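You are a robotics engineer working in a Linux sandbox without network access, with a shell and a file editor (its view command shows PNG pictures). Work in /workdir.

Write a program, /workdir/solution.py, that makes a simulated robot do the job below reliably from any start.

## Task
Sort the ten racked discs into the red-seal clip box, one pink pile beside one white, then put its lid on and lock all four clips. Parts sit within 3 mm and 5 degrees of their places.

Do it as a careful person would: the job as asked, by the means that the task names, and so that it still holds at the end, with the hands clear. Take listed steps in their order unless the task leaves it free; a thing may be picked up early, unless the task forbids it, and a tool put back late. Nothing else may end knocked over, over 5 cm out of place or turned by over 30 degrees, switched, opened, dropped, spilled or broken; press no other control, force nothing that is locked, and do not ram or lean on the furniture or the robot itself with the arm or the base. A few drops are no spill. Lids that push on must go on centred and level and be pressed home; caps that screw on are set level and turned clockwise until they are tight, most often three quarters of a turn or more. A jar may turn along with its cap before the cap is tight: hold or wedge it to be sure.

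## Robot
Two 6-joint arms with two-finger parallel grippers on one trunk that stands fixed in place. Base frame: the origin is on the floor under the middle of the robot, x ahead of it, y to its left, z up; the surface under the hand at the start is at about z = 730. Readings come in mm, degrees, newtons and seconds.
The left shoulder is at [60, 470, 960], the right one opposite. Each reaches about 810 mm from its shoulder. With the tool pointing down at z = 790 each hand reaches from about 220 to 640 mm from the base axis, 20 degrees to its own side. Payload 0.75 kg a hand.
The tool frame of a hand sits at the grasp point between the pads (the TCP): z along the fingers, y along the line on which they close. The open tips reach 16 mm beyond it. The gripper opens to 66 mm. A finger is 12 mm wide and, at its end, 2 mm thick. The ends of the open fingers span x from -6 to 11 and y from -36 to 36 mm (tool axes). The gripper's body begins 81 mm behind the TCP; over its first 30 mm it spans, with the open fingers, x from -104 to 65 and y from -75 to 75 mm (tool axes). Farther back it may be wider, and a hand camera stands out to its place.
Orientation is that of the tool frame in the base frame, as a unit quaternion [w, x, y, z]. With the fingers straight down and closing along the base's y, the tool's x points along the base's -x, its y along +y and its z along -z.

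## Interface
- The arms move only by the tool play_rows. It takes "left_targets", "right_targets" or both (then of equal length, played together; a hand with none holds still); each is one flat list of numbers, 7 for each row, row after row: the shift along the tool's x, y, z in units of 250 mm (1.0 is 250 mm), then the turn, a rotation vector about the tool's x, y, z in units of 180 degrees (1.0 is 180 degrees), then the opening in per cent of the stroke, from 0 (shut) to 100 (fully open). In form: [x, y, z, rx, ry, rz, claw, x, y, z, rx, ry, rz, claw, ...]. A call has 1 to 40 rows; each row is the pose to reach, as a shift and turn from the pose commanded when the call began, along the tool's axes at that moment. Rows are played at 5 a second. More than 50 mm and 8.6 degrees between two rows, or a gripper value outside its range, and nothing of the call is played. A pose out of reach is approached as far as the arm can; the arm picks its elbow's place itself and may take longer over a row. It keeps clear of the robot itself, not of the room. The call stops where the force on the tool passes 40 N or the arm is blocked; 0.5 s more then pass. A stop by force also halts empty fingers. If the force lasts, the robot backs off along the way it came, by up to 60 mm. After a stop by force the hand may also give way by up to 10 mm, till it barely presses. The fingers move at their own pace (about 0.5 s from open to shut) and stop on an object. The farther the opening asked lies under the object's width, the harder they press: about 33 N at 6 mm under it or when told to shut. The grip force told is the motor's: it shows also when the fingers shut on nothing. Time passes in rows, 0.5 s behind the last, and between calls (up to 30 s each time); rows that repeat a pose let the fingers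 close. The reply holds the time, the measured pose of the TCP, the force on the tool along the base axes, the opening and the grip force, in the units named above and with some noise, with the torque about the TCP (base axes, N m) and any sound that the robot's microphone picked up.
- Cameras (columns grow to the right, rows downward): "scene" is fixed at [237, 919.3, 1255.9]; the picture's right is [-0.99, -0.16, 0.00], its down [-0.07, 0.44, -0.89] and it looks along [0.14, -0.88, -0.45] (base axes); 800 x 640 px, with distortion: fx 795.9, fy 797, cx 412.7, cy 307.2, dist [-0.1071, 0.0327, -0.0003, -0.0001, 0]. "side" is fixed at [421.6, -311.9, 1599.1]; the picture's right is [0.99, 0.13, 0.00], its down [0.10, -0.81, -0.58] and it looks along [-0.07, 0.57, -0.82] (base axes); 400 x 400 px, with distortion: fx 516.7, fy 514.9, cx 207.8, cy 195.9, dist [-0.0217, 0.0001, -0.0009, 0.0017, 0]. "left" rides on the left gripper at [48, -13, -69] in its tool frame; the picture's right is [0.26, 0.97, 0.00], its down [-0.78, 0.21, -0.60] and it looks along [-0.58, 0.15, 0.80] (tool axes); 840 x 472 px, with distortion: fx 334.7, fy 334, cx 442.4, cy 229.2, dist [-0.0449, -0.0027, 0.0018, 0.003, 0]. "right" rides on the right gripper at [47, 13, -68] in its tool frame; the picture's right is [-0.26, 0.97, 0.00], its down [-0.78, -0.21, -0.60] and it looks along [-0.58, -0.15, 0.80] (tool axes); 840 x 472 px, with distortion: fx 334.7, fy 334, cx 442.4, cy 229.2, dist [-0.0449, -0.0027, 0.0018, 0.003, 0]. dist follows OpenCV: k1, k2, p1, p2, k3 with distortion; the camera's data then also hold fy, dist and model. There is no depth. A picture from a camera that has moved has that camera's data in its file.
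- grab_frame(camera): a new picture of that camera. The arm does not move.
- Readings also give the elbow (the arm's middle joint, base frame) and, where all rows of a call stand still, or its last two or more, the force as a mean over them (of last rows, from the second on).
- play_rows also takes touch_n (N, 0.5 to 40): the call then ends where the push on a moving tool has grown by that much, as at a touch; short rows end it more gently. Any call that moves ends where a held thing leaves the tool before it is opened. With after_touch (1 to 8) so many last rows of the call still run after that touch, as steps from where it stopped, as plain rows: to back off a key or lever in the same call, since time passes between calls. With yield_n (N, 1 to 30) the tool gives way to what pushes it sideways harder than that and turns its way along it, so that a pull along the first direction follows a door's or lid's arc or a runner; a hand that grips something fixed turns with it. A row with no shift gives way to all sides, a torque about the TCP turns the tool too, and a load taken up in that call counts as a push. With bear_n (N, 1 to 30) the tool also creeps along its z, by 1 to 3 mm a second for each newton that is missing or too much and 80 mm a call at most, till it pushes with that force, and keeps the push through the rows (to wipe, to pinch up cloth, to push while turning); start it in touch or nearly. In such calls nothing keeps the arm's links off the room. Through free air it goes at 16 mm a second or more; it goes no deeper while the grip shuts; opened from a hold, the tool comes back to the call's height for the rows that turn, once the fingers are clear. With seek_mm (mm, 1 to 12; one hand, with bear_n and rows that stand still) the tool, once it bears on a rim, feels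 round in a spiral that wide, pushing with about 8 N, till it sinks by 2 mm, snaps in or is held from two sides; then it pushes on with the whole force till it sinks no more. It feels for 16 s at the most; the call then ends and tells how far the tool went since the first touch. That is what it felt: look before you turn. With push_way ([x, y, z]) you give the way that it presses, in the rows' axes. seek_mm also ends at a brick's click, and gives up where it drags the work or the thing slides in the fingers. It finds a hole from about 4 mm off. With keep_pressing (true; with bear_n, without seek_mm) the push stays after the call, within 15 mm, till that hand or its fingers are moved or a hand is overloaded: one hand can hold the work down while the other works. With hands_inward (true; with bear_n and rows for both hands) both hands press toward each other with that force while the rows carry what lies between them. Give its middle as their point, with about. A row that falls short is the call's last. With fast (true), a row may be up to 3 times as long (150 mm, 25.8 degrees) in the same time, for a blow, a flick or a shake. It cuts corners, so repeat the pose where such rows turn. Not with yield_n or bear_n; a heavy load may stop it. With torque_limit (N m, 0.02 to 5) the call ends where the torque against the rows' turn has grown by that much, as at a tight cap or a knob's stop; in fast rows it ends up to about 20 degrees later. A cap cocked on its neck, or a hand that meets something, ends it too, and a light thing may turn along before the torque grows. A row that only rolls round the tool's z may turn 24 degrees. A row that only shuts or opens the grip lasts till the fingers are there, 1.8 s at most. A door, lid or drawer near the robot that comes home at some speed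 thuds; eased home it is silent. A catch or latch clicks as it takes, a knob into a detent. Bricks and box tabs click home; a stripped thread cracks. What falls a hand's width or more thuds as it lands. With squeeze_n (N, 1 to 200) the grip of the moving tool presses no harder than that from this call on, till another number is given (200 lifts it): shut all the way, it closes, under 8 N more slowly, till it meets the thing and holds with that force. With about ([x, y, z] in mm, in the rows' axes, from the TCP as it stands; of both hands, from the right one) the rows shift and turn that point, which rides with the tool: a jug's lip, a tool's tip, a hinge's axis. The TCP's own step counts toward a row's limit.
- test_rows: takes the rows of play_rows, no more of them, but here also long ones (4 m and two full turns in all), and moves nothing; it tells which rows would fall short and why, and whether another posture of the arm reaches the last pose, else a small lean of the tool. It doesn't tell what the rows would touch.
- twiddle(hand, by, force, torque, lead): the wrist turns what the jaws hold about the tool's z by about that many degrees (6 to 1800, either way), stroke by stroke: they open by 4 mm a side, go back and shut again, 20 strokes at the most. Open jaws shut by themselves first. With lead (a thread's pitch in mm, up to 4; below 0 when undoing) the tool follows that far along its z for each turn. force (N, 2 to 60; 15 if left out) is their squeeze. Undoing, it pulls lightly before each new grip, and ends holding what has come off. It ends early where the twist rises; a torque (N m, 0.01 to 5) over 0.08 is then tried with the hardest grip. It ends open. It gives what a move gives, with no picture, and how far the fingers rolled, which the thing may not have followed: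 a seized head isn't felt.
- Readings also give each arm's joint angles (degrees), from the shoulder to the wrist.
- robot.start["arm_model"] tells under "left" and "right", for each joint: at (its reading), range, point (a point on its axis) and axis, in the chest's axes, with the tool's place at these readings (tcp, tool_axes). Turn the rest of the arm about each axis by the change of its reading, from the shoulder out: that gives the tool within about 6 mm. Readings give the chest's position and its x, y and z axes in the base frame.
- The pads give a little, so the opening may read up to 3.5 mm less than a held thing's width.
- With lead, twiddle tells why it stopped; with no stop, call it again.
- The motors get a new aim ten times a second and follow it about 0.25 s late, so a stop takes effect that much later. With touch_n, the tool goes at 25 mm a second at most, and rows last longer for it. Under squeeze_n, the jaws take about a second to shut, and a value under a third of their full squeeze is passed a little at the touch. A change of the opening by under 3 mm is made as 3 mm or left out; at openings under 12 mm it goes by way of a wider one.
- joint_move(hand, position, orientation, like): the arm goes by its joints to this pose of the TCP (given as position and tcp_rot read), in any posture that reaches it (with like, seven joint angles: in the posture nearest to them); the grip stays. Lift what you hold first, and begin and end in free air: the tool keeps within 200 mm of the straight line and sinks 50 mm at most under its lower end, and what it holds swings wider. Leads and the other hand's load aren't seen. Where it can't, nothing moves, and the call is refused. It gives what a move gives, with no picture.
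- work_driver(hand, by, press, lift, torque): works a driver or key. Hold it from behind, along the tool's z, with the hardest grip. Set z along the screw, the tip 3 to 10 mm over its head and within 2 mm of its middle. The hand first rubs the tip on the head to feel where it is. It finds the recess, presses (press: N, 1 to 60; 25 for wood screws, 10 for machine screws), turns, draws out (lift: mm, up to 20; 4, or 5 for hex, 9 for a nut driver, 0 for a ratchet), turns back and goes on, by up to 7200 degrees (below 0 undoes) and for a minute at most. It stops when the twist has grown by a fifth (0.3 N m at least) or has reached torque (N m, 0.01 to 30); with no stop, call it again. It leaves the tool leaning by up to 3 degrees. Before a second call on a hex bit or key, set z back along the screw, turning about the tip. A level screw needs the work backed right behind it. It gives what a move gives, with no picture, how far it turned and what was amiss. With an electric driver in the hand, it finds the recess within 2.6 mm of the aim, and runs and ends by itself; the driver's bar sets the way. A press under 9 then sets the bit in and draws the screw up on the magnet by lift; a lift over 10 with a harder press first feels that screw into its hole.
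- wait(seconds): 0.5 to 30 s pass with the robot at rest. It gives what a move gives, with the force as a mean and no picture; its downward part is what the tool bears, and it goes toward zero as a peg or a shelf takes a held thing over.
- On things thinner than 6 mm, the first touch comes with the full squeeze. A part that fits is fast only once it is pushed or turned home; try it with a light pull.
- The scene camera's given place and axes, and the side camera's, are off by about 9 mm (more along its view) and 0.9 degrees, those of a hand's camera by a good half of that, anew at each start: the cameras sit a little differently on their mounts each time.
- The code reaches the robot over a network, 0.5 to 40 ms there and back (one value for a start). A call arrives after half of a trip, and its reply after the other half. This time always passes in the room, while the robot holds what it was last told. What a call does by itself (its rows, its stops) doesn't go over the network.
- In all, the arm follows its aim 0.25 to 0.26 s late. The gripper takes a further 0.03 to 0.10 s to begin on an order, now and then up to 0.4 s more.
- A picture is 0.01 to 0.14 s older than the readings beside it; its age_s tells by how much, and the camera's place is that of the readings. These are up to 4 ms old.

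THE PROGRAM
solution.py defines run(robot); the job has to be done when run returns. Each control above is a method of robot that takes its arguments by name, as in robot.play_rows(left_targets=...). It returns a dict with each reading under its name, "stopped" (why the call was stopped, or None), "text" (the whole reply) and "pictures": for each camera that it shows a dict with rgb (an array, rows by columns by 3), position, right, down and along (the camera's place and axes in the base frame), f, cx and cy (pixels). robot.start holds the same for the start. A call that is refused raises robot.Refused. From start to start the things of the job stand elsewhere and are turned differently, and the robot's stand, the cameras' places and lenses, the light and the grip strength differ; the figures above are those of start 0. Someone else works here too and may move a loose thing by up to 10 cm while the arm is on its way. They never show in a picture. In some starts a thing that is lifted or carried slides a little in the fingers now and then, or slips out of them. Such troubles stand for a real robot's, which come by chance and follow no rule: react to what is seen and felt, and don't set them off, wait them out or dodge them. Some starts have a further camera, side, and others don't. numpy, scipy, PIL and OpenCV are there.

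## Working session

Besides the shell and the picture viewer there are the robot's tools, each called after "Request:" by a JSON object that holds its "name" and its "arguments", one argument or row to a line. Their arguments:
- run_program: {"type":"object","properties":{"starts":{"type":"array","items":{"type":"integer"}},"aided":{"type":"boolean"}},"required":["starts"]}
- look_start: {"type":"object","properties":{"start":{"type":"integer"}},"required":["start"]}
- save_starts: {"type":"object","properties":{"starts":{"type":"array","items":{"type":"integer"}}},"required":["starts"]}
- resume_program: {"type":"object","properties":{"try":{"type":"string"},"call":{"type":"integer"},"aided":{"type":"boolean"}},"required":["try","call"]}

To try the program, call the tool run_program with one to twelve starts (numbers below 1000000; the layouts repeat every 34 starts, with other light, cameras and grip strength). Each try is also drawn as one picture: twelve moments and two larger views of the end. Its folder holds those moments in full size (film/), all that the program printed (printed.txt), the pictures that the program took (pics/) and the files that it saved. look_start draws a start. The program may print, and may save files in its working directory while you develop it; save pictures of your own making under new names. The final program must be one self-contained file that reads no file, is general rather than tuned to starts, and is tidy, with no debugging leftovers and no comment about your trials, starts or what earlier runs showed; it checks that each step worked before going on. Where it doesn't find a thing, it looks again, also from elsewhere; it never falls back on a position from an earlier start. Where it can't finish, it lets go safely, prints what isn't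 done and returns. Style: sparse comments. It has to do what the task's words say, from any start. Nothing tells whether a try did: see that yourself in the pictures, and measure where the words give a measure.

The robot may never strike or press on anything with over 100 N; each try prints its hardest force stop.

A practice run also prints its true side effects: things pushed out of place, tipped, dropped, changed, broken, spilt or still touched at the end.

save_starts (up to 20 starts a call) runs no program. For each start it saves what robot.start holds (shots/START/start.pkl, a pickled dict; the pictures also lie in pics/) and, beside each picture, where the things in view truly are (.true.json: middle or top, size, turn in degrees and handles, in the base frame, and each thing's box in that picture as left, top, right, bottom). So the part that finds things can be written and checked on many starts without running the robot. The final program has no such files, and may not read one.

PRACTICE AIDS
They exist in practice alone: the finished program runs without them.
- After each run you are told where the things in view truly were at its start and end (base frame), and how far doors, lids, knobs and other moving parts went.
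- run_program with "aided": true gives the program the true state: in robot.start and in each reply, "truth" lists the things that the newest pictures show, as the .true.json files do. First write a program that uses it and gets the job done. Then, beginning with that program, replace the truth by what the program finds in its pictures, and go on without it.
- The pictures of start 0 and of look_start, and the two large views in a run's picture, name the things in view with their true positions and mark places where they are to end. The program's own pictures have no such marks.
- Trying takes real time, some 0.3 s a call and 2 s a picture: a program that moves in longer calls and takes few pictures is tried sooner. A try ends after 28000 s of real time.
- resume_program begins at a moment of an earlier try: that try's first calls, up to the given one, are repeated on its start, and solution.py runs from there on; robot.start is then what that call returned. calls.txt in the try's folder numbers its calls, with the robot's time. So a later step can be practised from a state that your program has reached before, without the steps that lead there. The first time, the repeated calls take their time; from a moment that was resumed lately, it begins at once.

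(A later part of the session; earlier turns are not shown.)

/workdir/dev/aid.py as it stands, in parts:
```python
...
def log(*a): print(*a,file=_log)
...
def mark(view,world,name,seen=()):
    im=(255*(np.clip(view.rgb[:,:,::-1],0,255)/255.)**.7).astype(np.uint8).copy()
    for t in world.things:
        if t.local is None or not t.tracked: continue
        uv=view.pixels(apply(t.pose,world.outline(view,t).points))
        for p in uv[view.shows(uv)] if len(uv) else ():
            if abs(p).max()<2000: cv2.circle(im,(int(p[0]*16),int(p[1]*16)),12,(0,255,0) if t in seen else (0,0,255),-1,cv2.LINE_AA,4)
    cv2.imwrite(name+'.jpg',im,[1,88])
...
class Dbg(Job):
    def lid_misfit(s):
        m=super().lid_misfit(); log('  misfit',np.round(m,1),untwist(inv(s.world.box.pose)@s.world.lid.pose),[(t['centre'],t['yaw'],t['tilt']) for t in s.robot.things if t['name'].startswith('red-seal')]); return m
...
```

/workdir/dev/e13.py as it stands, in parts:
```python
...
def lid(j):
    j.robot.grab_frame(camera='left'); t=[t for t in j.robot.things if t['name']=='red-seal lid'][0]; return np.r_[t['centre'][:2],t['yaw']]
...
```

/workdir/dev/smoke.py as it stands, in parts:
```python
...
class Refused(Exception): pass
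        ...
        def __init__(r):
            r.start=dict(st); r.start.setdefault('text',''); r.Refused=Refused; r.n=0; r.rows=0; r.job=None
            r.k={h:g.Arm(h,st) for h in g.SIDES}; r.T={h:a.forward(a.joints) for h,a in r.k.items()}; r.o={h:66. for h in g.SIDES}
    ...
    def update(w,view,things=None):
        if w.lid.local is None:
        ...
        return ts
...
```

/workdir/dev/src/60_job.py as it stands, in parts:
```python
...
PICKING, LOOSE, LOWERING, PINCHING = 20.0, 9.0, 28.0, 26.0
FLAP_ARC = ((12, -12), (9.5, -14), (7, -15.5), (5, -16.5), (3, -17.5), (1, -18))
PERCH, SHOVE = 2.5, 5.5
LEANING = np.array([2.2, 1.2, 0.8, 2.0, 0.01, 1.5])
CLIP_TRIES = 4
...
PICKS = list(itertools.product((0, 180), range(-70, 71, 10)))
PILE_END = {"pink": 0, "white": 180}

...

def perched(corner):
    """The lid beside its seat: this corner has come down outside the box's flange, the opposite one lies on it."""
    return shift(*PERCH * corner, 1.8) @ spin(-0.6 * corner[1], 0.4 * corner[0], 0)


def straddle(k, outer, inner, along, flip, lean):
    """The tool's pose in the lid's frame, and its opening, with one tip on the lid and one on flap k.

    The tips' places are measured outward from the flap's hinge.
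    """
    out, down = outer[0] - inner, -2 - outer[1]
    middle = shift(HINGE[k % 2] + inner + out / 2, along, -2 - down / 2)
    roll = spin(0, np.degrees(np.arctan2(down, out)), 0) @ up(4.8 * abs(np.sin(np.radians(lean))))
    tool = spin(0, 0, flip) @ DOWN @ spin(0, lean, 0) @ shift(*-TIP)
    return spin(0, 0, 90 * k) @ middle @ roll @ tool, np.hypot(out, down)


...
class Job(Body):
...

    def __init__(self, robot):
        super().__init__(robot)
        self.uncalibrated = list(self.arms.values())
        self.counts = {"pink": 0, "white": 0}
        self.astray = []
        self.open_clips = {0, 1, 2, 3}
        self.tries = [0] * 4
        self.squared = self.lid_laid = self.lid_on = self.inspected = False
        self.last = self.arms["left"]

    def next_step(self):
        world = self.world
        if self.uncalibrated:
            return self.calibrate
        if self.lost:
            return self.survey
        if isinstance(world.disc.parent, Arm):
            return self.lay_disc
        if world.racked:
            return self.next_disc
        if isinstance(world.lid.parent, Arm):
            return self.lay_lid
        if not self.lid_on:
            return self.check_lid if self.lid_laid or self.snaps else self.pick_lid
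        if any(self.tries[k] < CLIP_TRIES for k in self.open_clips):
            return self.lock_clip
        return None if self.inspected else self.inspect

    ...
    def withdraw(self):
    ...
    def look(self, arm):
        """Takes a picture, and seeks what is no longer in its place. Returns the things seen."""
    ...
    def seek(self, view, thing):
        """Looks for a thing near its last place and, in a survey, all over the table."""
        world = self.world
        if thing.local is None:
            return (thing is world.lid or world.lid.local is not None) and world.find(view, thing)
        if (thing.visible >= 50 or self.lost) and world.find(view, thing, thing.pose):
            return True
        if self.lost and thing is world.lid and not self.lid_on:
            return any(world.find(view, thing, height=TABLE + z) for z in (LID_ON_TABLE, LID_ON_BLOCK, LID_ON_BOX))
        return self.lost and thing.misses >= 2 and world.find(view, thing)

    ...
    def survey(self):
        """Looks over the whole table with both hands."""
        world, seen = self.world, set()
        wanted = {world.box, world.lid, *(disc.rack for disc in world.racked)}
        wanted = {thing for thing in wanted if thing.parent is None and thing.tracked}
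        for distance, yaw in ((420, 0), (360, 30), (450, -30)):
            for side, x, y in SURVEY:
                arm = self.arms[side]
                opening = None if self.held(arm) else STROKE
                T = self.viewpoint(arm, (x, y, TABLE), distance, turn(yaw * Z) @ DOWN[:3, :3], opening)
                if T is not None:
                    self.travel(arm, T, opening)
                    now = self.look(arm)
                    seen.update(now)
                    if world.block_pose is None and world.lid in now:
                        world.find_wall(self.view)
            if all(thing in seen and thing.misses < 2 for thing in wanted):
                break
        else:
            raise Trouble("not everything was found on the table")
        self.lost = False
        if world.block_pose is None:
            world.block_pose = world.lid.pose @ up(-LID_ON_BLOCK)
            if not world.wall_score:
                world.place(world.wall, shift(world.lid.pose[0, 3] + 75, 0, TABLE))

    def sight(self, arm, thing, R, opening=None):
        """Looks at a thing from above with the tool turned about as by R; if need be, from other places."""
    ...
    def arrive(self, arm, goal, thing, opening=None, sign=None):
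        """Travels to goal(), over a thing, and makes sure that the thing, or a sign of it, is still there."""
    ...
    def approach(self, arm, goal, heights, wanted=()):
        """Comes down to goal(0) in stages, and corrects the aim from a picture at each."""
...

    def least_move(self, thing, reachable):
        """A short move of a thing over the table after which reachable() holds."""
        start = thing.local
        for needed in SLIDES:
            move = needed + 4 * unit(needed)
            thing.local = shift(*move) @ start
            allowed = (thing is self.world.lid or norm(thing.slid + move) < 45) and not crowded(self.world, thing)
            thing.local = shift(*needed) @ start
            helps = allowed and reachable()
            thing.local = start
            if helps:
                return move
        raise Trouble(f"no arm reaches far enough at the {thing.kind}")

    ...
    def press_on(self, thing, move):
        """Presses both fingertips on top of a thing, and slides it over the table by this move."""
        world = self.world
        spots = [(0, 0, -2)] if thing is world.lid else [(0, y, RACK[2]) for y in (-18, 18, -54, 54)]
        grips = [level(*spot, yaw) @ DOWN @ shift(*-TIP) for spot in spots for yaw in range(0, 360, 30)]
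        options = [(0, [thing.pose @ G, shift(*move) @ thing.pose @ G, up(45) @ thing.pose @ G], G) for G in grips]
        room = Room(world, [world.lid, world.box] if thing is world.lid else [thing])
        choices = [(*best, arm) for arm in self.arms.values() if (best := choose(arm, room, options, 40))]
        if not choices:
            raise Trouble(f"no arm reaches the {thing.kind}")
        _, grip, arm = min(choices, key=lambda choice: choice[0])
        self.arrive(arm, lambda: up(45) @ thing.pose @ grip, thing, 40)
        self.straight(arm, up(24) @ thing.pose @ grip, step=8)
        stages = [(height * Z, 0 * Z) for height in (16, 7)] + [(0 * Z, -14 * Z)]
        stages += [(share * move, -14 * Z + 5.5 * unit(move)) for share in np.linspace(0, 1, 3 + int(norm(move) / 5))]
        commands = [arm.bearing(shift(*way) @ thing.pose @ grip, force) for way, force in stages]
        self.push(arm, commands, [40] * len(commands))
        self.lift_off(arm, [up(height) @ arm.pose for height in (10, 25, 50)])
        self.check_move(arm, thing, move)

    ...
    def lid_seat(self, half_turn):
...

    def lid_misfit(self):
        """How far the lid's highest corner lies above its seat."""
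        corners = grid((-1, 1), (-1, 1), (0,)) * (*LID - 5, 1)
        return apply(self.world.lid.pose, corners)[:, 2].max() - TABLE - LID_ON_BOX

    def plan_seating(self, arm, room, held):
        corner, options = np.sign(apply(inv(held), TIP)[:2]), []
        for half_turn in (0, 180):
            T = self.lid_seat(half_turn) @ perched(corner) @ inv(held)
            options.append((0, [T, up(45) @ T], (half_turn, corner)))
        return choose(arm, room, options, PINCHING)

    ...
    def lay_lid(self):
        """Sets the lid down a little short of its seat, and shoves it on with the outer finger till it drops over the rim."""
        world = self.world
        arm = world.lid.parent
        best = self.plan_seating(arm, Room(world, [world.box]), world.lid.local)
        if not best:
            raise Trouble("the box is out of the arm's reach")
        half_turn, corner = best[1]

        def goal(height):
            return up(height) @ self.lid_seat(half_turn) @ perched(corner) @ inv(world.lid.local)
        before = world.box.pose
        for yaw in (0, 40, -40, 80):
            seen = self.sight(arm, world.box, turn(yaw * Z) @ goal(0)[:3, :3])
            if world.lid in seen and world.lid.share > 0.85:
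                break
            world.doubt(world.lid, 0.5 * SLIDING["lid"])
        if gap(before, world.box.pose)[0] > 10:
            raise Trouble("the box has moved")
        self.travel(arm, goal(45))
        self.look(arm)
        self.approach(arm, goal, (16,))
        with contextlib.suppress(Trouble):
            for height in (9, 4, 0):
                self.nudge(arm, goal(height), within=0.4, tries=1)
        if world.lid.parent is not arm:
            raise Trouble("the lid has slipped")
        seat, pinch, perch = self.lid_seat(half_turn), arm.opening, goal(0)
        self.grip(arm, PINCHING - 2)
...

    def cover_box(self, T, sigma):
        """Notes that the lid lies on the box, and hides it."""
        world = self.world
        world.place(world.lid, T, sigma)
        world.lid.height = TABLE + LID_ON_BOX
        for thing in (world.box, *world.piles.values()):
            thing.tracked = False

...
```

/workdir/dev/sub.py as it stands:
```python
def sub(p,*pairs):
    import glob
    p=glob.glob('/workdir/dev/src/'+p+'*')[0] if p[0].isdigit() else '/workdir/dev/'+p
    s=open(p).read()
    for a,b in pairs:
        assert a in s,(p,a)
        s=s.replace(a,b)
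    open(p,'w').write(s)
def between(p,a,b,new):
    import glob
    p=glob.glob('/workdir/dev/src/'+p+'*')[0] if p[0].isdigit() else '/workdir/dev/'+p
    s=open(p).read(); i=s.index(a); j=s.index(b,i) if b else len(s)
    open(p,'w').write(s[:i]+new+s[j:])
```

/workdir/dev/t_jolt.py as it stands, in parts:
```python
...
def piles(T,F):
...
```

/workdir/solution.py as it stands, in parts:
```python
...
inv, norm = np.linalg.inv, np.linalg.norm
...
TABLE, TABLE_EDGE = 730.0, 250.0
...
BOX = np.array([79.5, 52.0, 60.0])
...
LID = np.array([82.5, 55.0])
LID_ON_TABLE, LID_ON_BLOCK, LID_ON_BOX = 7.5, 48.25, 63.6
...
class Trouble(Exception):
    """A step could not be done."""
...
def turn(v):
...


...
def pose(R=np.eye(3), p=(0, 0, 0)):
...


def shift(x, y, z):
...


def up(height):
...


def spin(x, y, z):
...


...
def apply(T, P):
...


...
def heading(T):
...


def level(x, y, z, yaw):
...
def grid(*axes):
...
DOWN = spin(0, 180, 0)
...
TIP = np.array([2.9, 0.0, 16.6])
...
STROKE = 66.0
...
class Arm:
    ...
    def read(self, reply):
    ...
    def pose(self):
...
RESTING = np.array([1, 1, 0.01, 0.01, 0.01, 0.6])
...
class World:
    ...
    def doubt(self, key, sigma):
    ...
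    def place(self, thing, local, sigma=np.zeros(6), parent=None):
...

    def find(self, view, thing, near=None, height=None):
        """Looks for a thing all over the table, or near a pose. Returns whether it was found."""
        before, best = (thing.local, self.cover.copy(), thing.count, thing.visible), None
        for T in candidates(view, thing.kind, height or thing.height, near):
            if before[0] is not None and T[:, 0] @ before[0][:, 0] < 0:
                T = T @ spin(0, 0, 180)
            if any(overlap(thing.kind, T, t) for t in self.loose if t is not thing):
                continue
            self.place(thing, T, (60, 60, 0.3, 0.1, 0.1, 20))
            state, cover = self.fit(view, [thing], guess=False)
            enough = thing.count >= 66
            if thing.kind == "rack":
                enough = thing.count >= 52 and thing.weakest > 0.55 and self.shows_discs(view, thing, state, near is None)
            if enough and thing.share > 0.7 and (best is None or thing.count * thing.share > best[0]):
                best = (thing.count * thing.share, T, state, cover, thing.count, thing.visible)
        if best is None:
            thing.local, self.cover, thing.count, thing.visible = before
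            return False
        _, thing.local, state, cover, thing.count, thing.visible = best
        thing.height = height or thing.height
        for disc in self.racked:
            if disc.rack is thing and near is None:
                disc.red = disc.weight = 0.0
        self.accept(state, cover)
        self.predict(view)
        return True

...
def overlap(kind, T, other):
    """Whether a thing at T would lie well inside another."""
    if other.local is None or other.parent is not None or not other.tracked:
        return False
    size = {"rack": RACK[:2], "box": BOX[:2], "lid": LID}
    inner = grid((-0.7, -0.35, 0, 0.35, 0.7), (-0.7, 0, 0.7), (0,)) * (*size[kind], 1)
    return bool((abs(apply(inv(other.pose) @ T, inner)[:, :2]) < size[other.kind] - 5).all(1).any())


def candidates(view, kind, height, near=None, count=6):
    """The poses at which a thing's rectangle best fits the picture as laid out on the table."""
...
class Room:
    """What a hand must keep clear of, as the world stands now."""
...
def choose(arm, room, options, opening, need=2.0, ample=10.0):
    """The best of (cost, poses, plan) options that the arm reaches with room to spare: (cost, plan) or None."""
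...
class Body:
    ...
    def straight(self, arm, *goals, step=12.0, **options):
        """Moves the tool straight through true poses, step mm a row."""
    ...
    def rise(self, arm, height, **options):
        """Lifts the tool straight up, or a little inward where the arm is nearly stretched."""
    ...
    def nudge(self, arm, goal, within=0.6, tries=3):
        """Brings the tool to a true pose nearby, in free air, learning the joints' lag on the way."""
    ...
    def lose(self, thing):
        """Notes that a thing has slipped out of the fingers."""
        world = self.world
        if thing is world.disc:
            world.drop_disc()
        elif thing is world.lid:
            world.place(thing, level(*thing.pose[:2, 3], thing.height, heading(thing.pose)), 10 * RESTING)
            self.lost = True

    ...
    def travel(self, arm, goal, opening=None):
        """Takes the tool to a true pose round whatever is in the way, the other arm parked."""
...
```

View /workdir/dev/m.png

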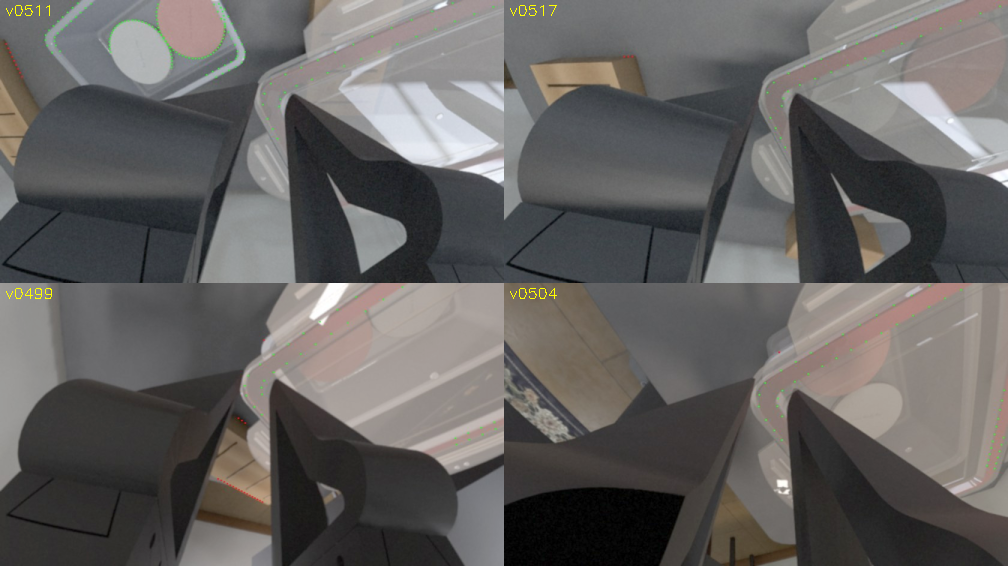

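```bash
cd /workdir; python3 - <<'E'
exec(open('/workdir/dev/sub.py').read())
between('60','def perched(','def straddle(','''def perched(corner):
    """The lid just over the box and a little short of its seat, so that this corner falls outside the flange."""
    return shift(*2 * corner, 6) @ spin(-0.8 * corner[1], 0.6 * corner[0], 0)


def shoving(corner, flip, roll, lean, depth):
    """The pose, in the lid's frame, at which the shut fingers have pushed a corner inward by this depth."""
    touch = level(*corner * (LID - 4.3), -2.5, np.degrees(np.arctan2(corner[1], corner[0])))
    return touch @ shift(4.5 - depth, 0, 0) @ spin(0, roll, 0) @ spin(0, 0, flip) @ DOWN @ spin(0, lean, 0) @ shift(*-TIP)


''')
sub('60',("PERCH, SHOVE = 2.5, 5.5\n",""),
('''"""Sets the lid down a little short of its seat, and shoves it on with the outer finger till it drops over the rim."""\n        ''',''))
between('60',"    def lid_misfit(","    def plan_seating(",'''    def lid_heights(self):
        """How far each of the lid's corners lies above its seat."""
        return apply(self.world.lid.pose, np.c_[CORNERS * (LID - 5), np.zeros(4)])[:, 2] - TABLE - LID_ON_BOX

''')
between('60',"        self.travel(arm, goal(45))\n        self.look(arm)","    def cover_box(",'''        self.travel(arm, goal(40))
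        self.look(arm)
        world.update(self.picture("scene"), world.loose)
        self.approach(arm, goal, (12,))
        with contextlib.suppress(Trouble):
            for height in (4, 0):
                self.nudge(arm, goal(height), within=0.4, tries=1)
        self.grip(arm, PINCHING - 2)
        self.cover_box(self.lid_seat(half_turn) @ shift(*2 * corner, 1))
        self.rise(arm, 40, step=8)

''')
between('60',"    def cover_box(","    # Clips",'''    def cover_box(self, T):
        """Notes that the lid lies on the box at about this pose, and hides it."""
        world = self.world
        self.lid_laid = True
        world.place(world.lid, T, (3, 3, 3, 2, 2, 2))
        world.doubt(world.box, 4 * RESTING)
        world.lid.height = TABLE + LID_ON_BOX
        for thing in (world.box, *world.piles.values()):
            thing.tracked = False

    def seat_lid(self):
        """Shoves the lid on till it lies low and level, and presses it till it snaps home."""
        world = self.world
        for attempt in range(5):
            for yaw in (0, 60):
                self.sight(self.last, world.lid, turn(yaw * Z) @ self.last.pose[:3, :3], STROKE)
            misfit = abs(self.lid_heights()).max()
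            if self.snaps or misfit > 14 or attempt == 4:
                break
            try:
                if attempt % 2 and misfit < 2.4:
                    self.press_on(world.lid, 0 * Z)
                else:
                    self.shove_lid()
            except Trouble as trouble:
                print("Trying again:", trouble)
                self.withdraw()
            world.doubt(world.lid, (3, 3, 2, 1, 1, 2))
        self.lid_laid = self.lid_on = misfit < (7 if self.snaps else 1)
        if not self.lid_on:
            self.snaps = 0
            raise Trouble("the lid is not seated")
        self.cover_box(self.lid_level())
        world.place(world.lid, self.lid_level(), RESTING)
        world.place(world.box, up(-LID_ON_BOX), parent=world.lid)

    def lid_level(self):
        T = self.world.lid.pose
        return level(*T[:2, 3], TABLE + LID_ON_BOX, heading(T))

    def shove_lid(self):
        """A lid that rests on the flange hangs beside it at its lowest corner; pushed from there, it drops all round."""
        world, heights, options = self.world, self.lid_heights(), []
        for i, *plan in itertools.product(np.argsort(heights)[:2], (90, -90), (0, 15, 30), range(-30, 31, 15)):
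            first, last = (self.lid_level() @ shoving(CORNERS[i], *plan, depth) for depth in (-4, 6))
            cost = 15 * (heights[i] - heights.min()) + abs(plan[1] - 15) / 8 + abs(plan[2]) / 8
            options.append((cost, [up(45) @ first, first, last], (CORNERS[i], *plan)))
        arm, plan = self.best_arm(Room(world, [world.lid, world.box]), options, 0, "the lid")

        def goal(height=45, depth=-4):
            return up(height) @ self.lid_level() @ shoving(*plan, depth)

        self.arrive(arm, goal, world.lid, 0)
        self.approach(arm, goal, (14,), [world.lid])
        self.straight(arm, goal(0), step=5)
        self.straight(arm, goal(0, 6), step=2, rest=2)
        self.straight(arm, goal(3, 1), step=5, rest=0)
        self.rise(arm, 45, step=12)
        world.lid.local = world.lid.local @ shift(*-3 * plan[0], 0)

''')
sub('60',("self.check_lid if","self.seat_lid if"),
("PILE_END = ","CORNERS = grid((-1, 1), (-1, 1))\nPILE_END = "),
("""        choices = [(*best, arm) for arm in self.arms.values() if (best := choose(arm, room, options, 40))]
        if not choices:
            raise Trouble(f"no arm reaches the {thing.kind}")
        _, grip, arm = min(choices, key=lambda choice: choice[0])
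""","""        arm, grip = self.best_arm(room, options, 40, thing)
"""),
('options, 0, "the lid")','options, 0, world.lid)'),
("""    def least_move(self""",'''    def best_arm(self, room, options, opening, thing):
        """The arm that is best placed for one of the options, and that option's plan."""
        choices = [(best[0] + 4 * (arm is not self.last), arm, best[1])
                   for arm in self.arms.values() if (best := choose(arm, room, options, opening))]
        if not choices:
            raise Trouble(f"no arm reaches the {thing.kind}")
        _, self.last, plan = min(choices, key=lambda choice: choice[0])
        return self.last, plan

    def least_move(self'''),
("""        if (thing.visible >= 50 or self.lost) and world.find(view, thing, thing.pose):
            return True
        if self.lost and thing is world.lid and not self.lid_on:
            return any(world.find(view, thing, height=TABLE + z) for z in (LID_ON_TABLE, LID_ON_BLOCK, LID_ON_BOX))
""","""        if self.lost and thing is world.lid and not self.lid_on and world.block_pose is not None:
            found = world.find(view, thing, heights=TABLE + np.array([LID_ON_TABLE, LID_ON_BLOCK, LID_ON_BOX]))
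            if found and thing.height > TABLE + BOX[2]:
                self.cover_box(thing.pose)
            return found
        if (thing.visible >= 50 or self.lost) and world.find(view, thing, thing.pose):
            return True
"""),
("""        wanted = {thing for thing in wanted if thing.parent is None and thing.tracked}
""",""),
("            if all(thing in seen and thing.misses < 2 for thing in wanted):","            if all(thing in seen and thing.misses < 2 for thing in wanted if thing.parent is None and thing.tracked):"),
("        self.cover_box(self.lid_level())\n","        self.cover_box(world.lid.pose)\n"),
("    def __init__(self, robot):\n        super()","    def __init__(self, robot):\n        super()"),
)
sub('50',("""            world.place(thing, level(*thing.pose[:2, 3], thing.height, heading(thing.pose)), 10 * RESTING)
""","""            world.place(thing, level(*thing.pose[:2, 3], TABLE + LID_ON_TABLE, heading(thing.pose)), 10 * RESTING)
"""))
sub('30',("near=None, height=None):","near=None, heights=None):"),
("        for T in candidates(view, thing.kind, height or thing.height, near):\n",
 "        heights = [thing.height] if heights is None else heights\n        for T in [T for height in heights for T in candidates(view, thing.kind, height, near)]:\n"),
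("""            self.place(thing, T, (60, 60, 0.3, 0.1, 0.1, 20))
""","""            askew = T[2, 3] > TABLE + BOX[2]
            self.place(thing, T, (60, 60, 2, 1.5, 1.5, 20) if askew else (60, 60, 0.3, 0.1, 0.1, 20))
"""),
("        thing.height = height or thing.height\n","        thing.height = thing.local[2, 3]\n"),
("    if other.local is None or other.parent is not None or not other.tracked:","    if other.local is None or other.parent is not None or not other.tracked or T[2, 3] > TABLE + BOX[2]:"))
between('aid.py',"    def lid_misfit(s):","    most=7",'''    def lid_heights(s):
        m=super().lid_heights(); w=s.world; tr={t['name']:t for t in s.robot.things}; B,L=tr.get('red-seal clip box'),tr.get('red-seal lid'); o=''
        if B and L:
            T=level(*B['centre'],B['yaw']); T=T@spin(0,0,180) if T[:,0]@w.lid.pose[:,0]<0 else T
            o=f"true off{apply(inv(T),L['centre'])-(0,0,32)} yaw{(L['yaw']-B['yaw']+90)%180-90} T{L['tilt']} box{B['centre'][:2]} {B['yaw']}"
        if sys._getframe(1).f_code.co_name=='seat_lid': log('  misfit',np.round(abs(m).max(),1),m,o)
        return m
    def shove_lid(s): log('  shove'); super().shove_lid()
    def press_on(s,*a): log('  press'); super().press_on(*a)
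    def picture(s,name):
        v=super().picture(name); w=s.world
        if name=='scene' and isinstance(w.lid.parent,Arm):
            L=[t for t in s.robot.things if t['name']=='red-seal lid']; B=[t for t in s.robot.things if t['name']=='red-seal clip box']
            def rel():
                if not(L and B): return ''
                return f"err{w.lid.pose[:3,3]-w.box.pose[:3,3]-(np.subtract(L[0]['centre'],B[0]['centre'])+(0,0,31.6))} yaw{(heading(w.lid.pose)-heading(w.box.pose)-L[0]['yaw']+B[0]['yaw']+90)%180-90:.1f} tilt{np.degrees(np.arccos(w.lid.pose[2,2])):.1f} T{L[0]['tilt']}"
            a=rel(); up_=w.update
            def upd(*x):
                del w.update; r=up_(*x); log('  SCENE',a,'->',rel(),w.lid.count,w.lid.visible,w.lid in r); mark(v,w,f'w{s.robot.n:04d}',r); return r
            w.update=upd
        return v
''')
E
sed -n '/def lay_lid/,/def cover_box/p' dev/src/60_job.py; cat dev/src/*.py > solution.py; timeout 570 python3 dev/smoke.py 3 2>&1 | tail -8; grep -n "lay_lid\|pick_lid" runs/089_*/log.txt | awk '{print $1,$2,$3}' | sed 's/runs.089_start//; s/.log.txt:[0-9]*:==//' | tr '\n' ' '
```

```text
    def lay_lid(self):
        world = self.world
        arm = world.lid.parent
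        best = self.plan_seating(arm, Room(world, [world.box]), world.lid.local)
        if not best:
            raise Trouble("the box is out of the arm's reach")
        half_turn, corner = best[1]

        def goal(height):
            return up(height) @ self.lid_seat(half_turn) @ perched(corner) @ inv(world.lid.local)

        before = world.box.pose
        for yaw in (0, 40, -40, 80):
            seen = self.sight(arm, world.box, turn(yaw * Z) @ goal(0)[:3, :3])
            if world.lid in seen and world.lid.share > 0.85:
                break
            world.doubt(world.lid, 0.5 * SLIDING["lid"])
        if gap(before, world.box.pose)[0] > 10:
            raise Trouble("the box has moved")
        self.travel(arm, goal(40))
        self.look(arm)
        world.update(self.picture("scene"), world.loose)
        self.approach(arm, goal, (12,))
        with contextlib.suppress(Trouble):
            for height in (4, 0):
                self.nudge(arm, goal(height), within=0.4, tries=1)
        self.grip(arm, PINCHING - 2)
        self.cover_box(self.lid_seat(half_turn) @ shift(*2 * corner, 1))
        self.rise(arm, 40, step=8)

    def cover_box(self, T):
3 calls 491 t=527 cpu=6 {'pink': 6, 'white': 4} True [] []
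109 #473 pick_lid 109 #489 lay_lid 109 #517 pick_lid 109 #534 lay_lid 114 #456 pick_lid 114 #471 lay_lid 128 #489 pick_lid 128 #509 lay_lid 131 #584 pick_lid 131 #602 lay_lid 132 #479 pick_lid 132 #496 lay_lid 132 #516 pick_lid 132 #533 lay_lid 132 #536 lay_lid 147 #507 pick_lid 147 #524 lay_lid 147 #544 pick_lid 147 #561 lay_lid 87 #458 pick_lid 87 #476 lay_lid 96 #479 pick_lid 96 #498 lay_lid 96 #530 pick_lid 96 #550 lay_lid 
```

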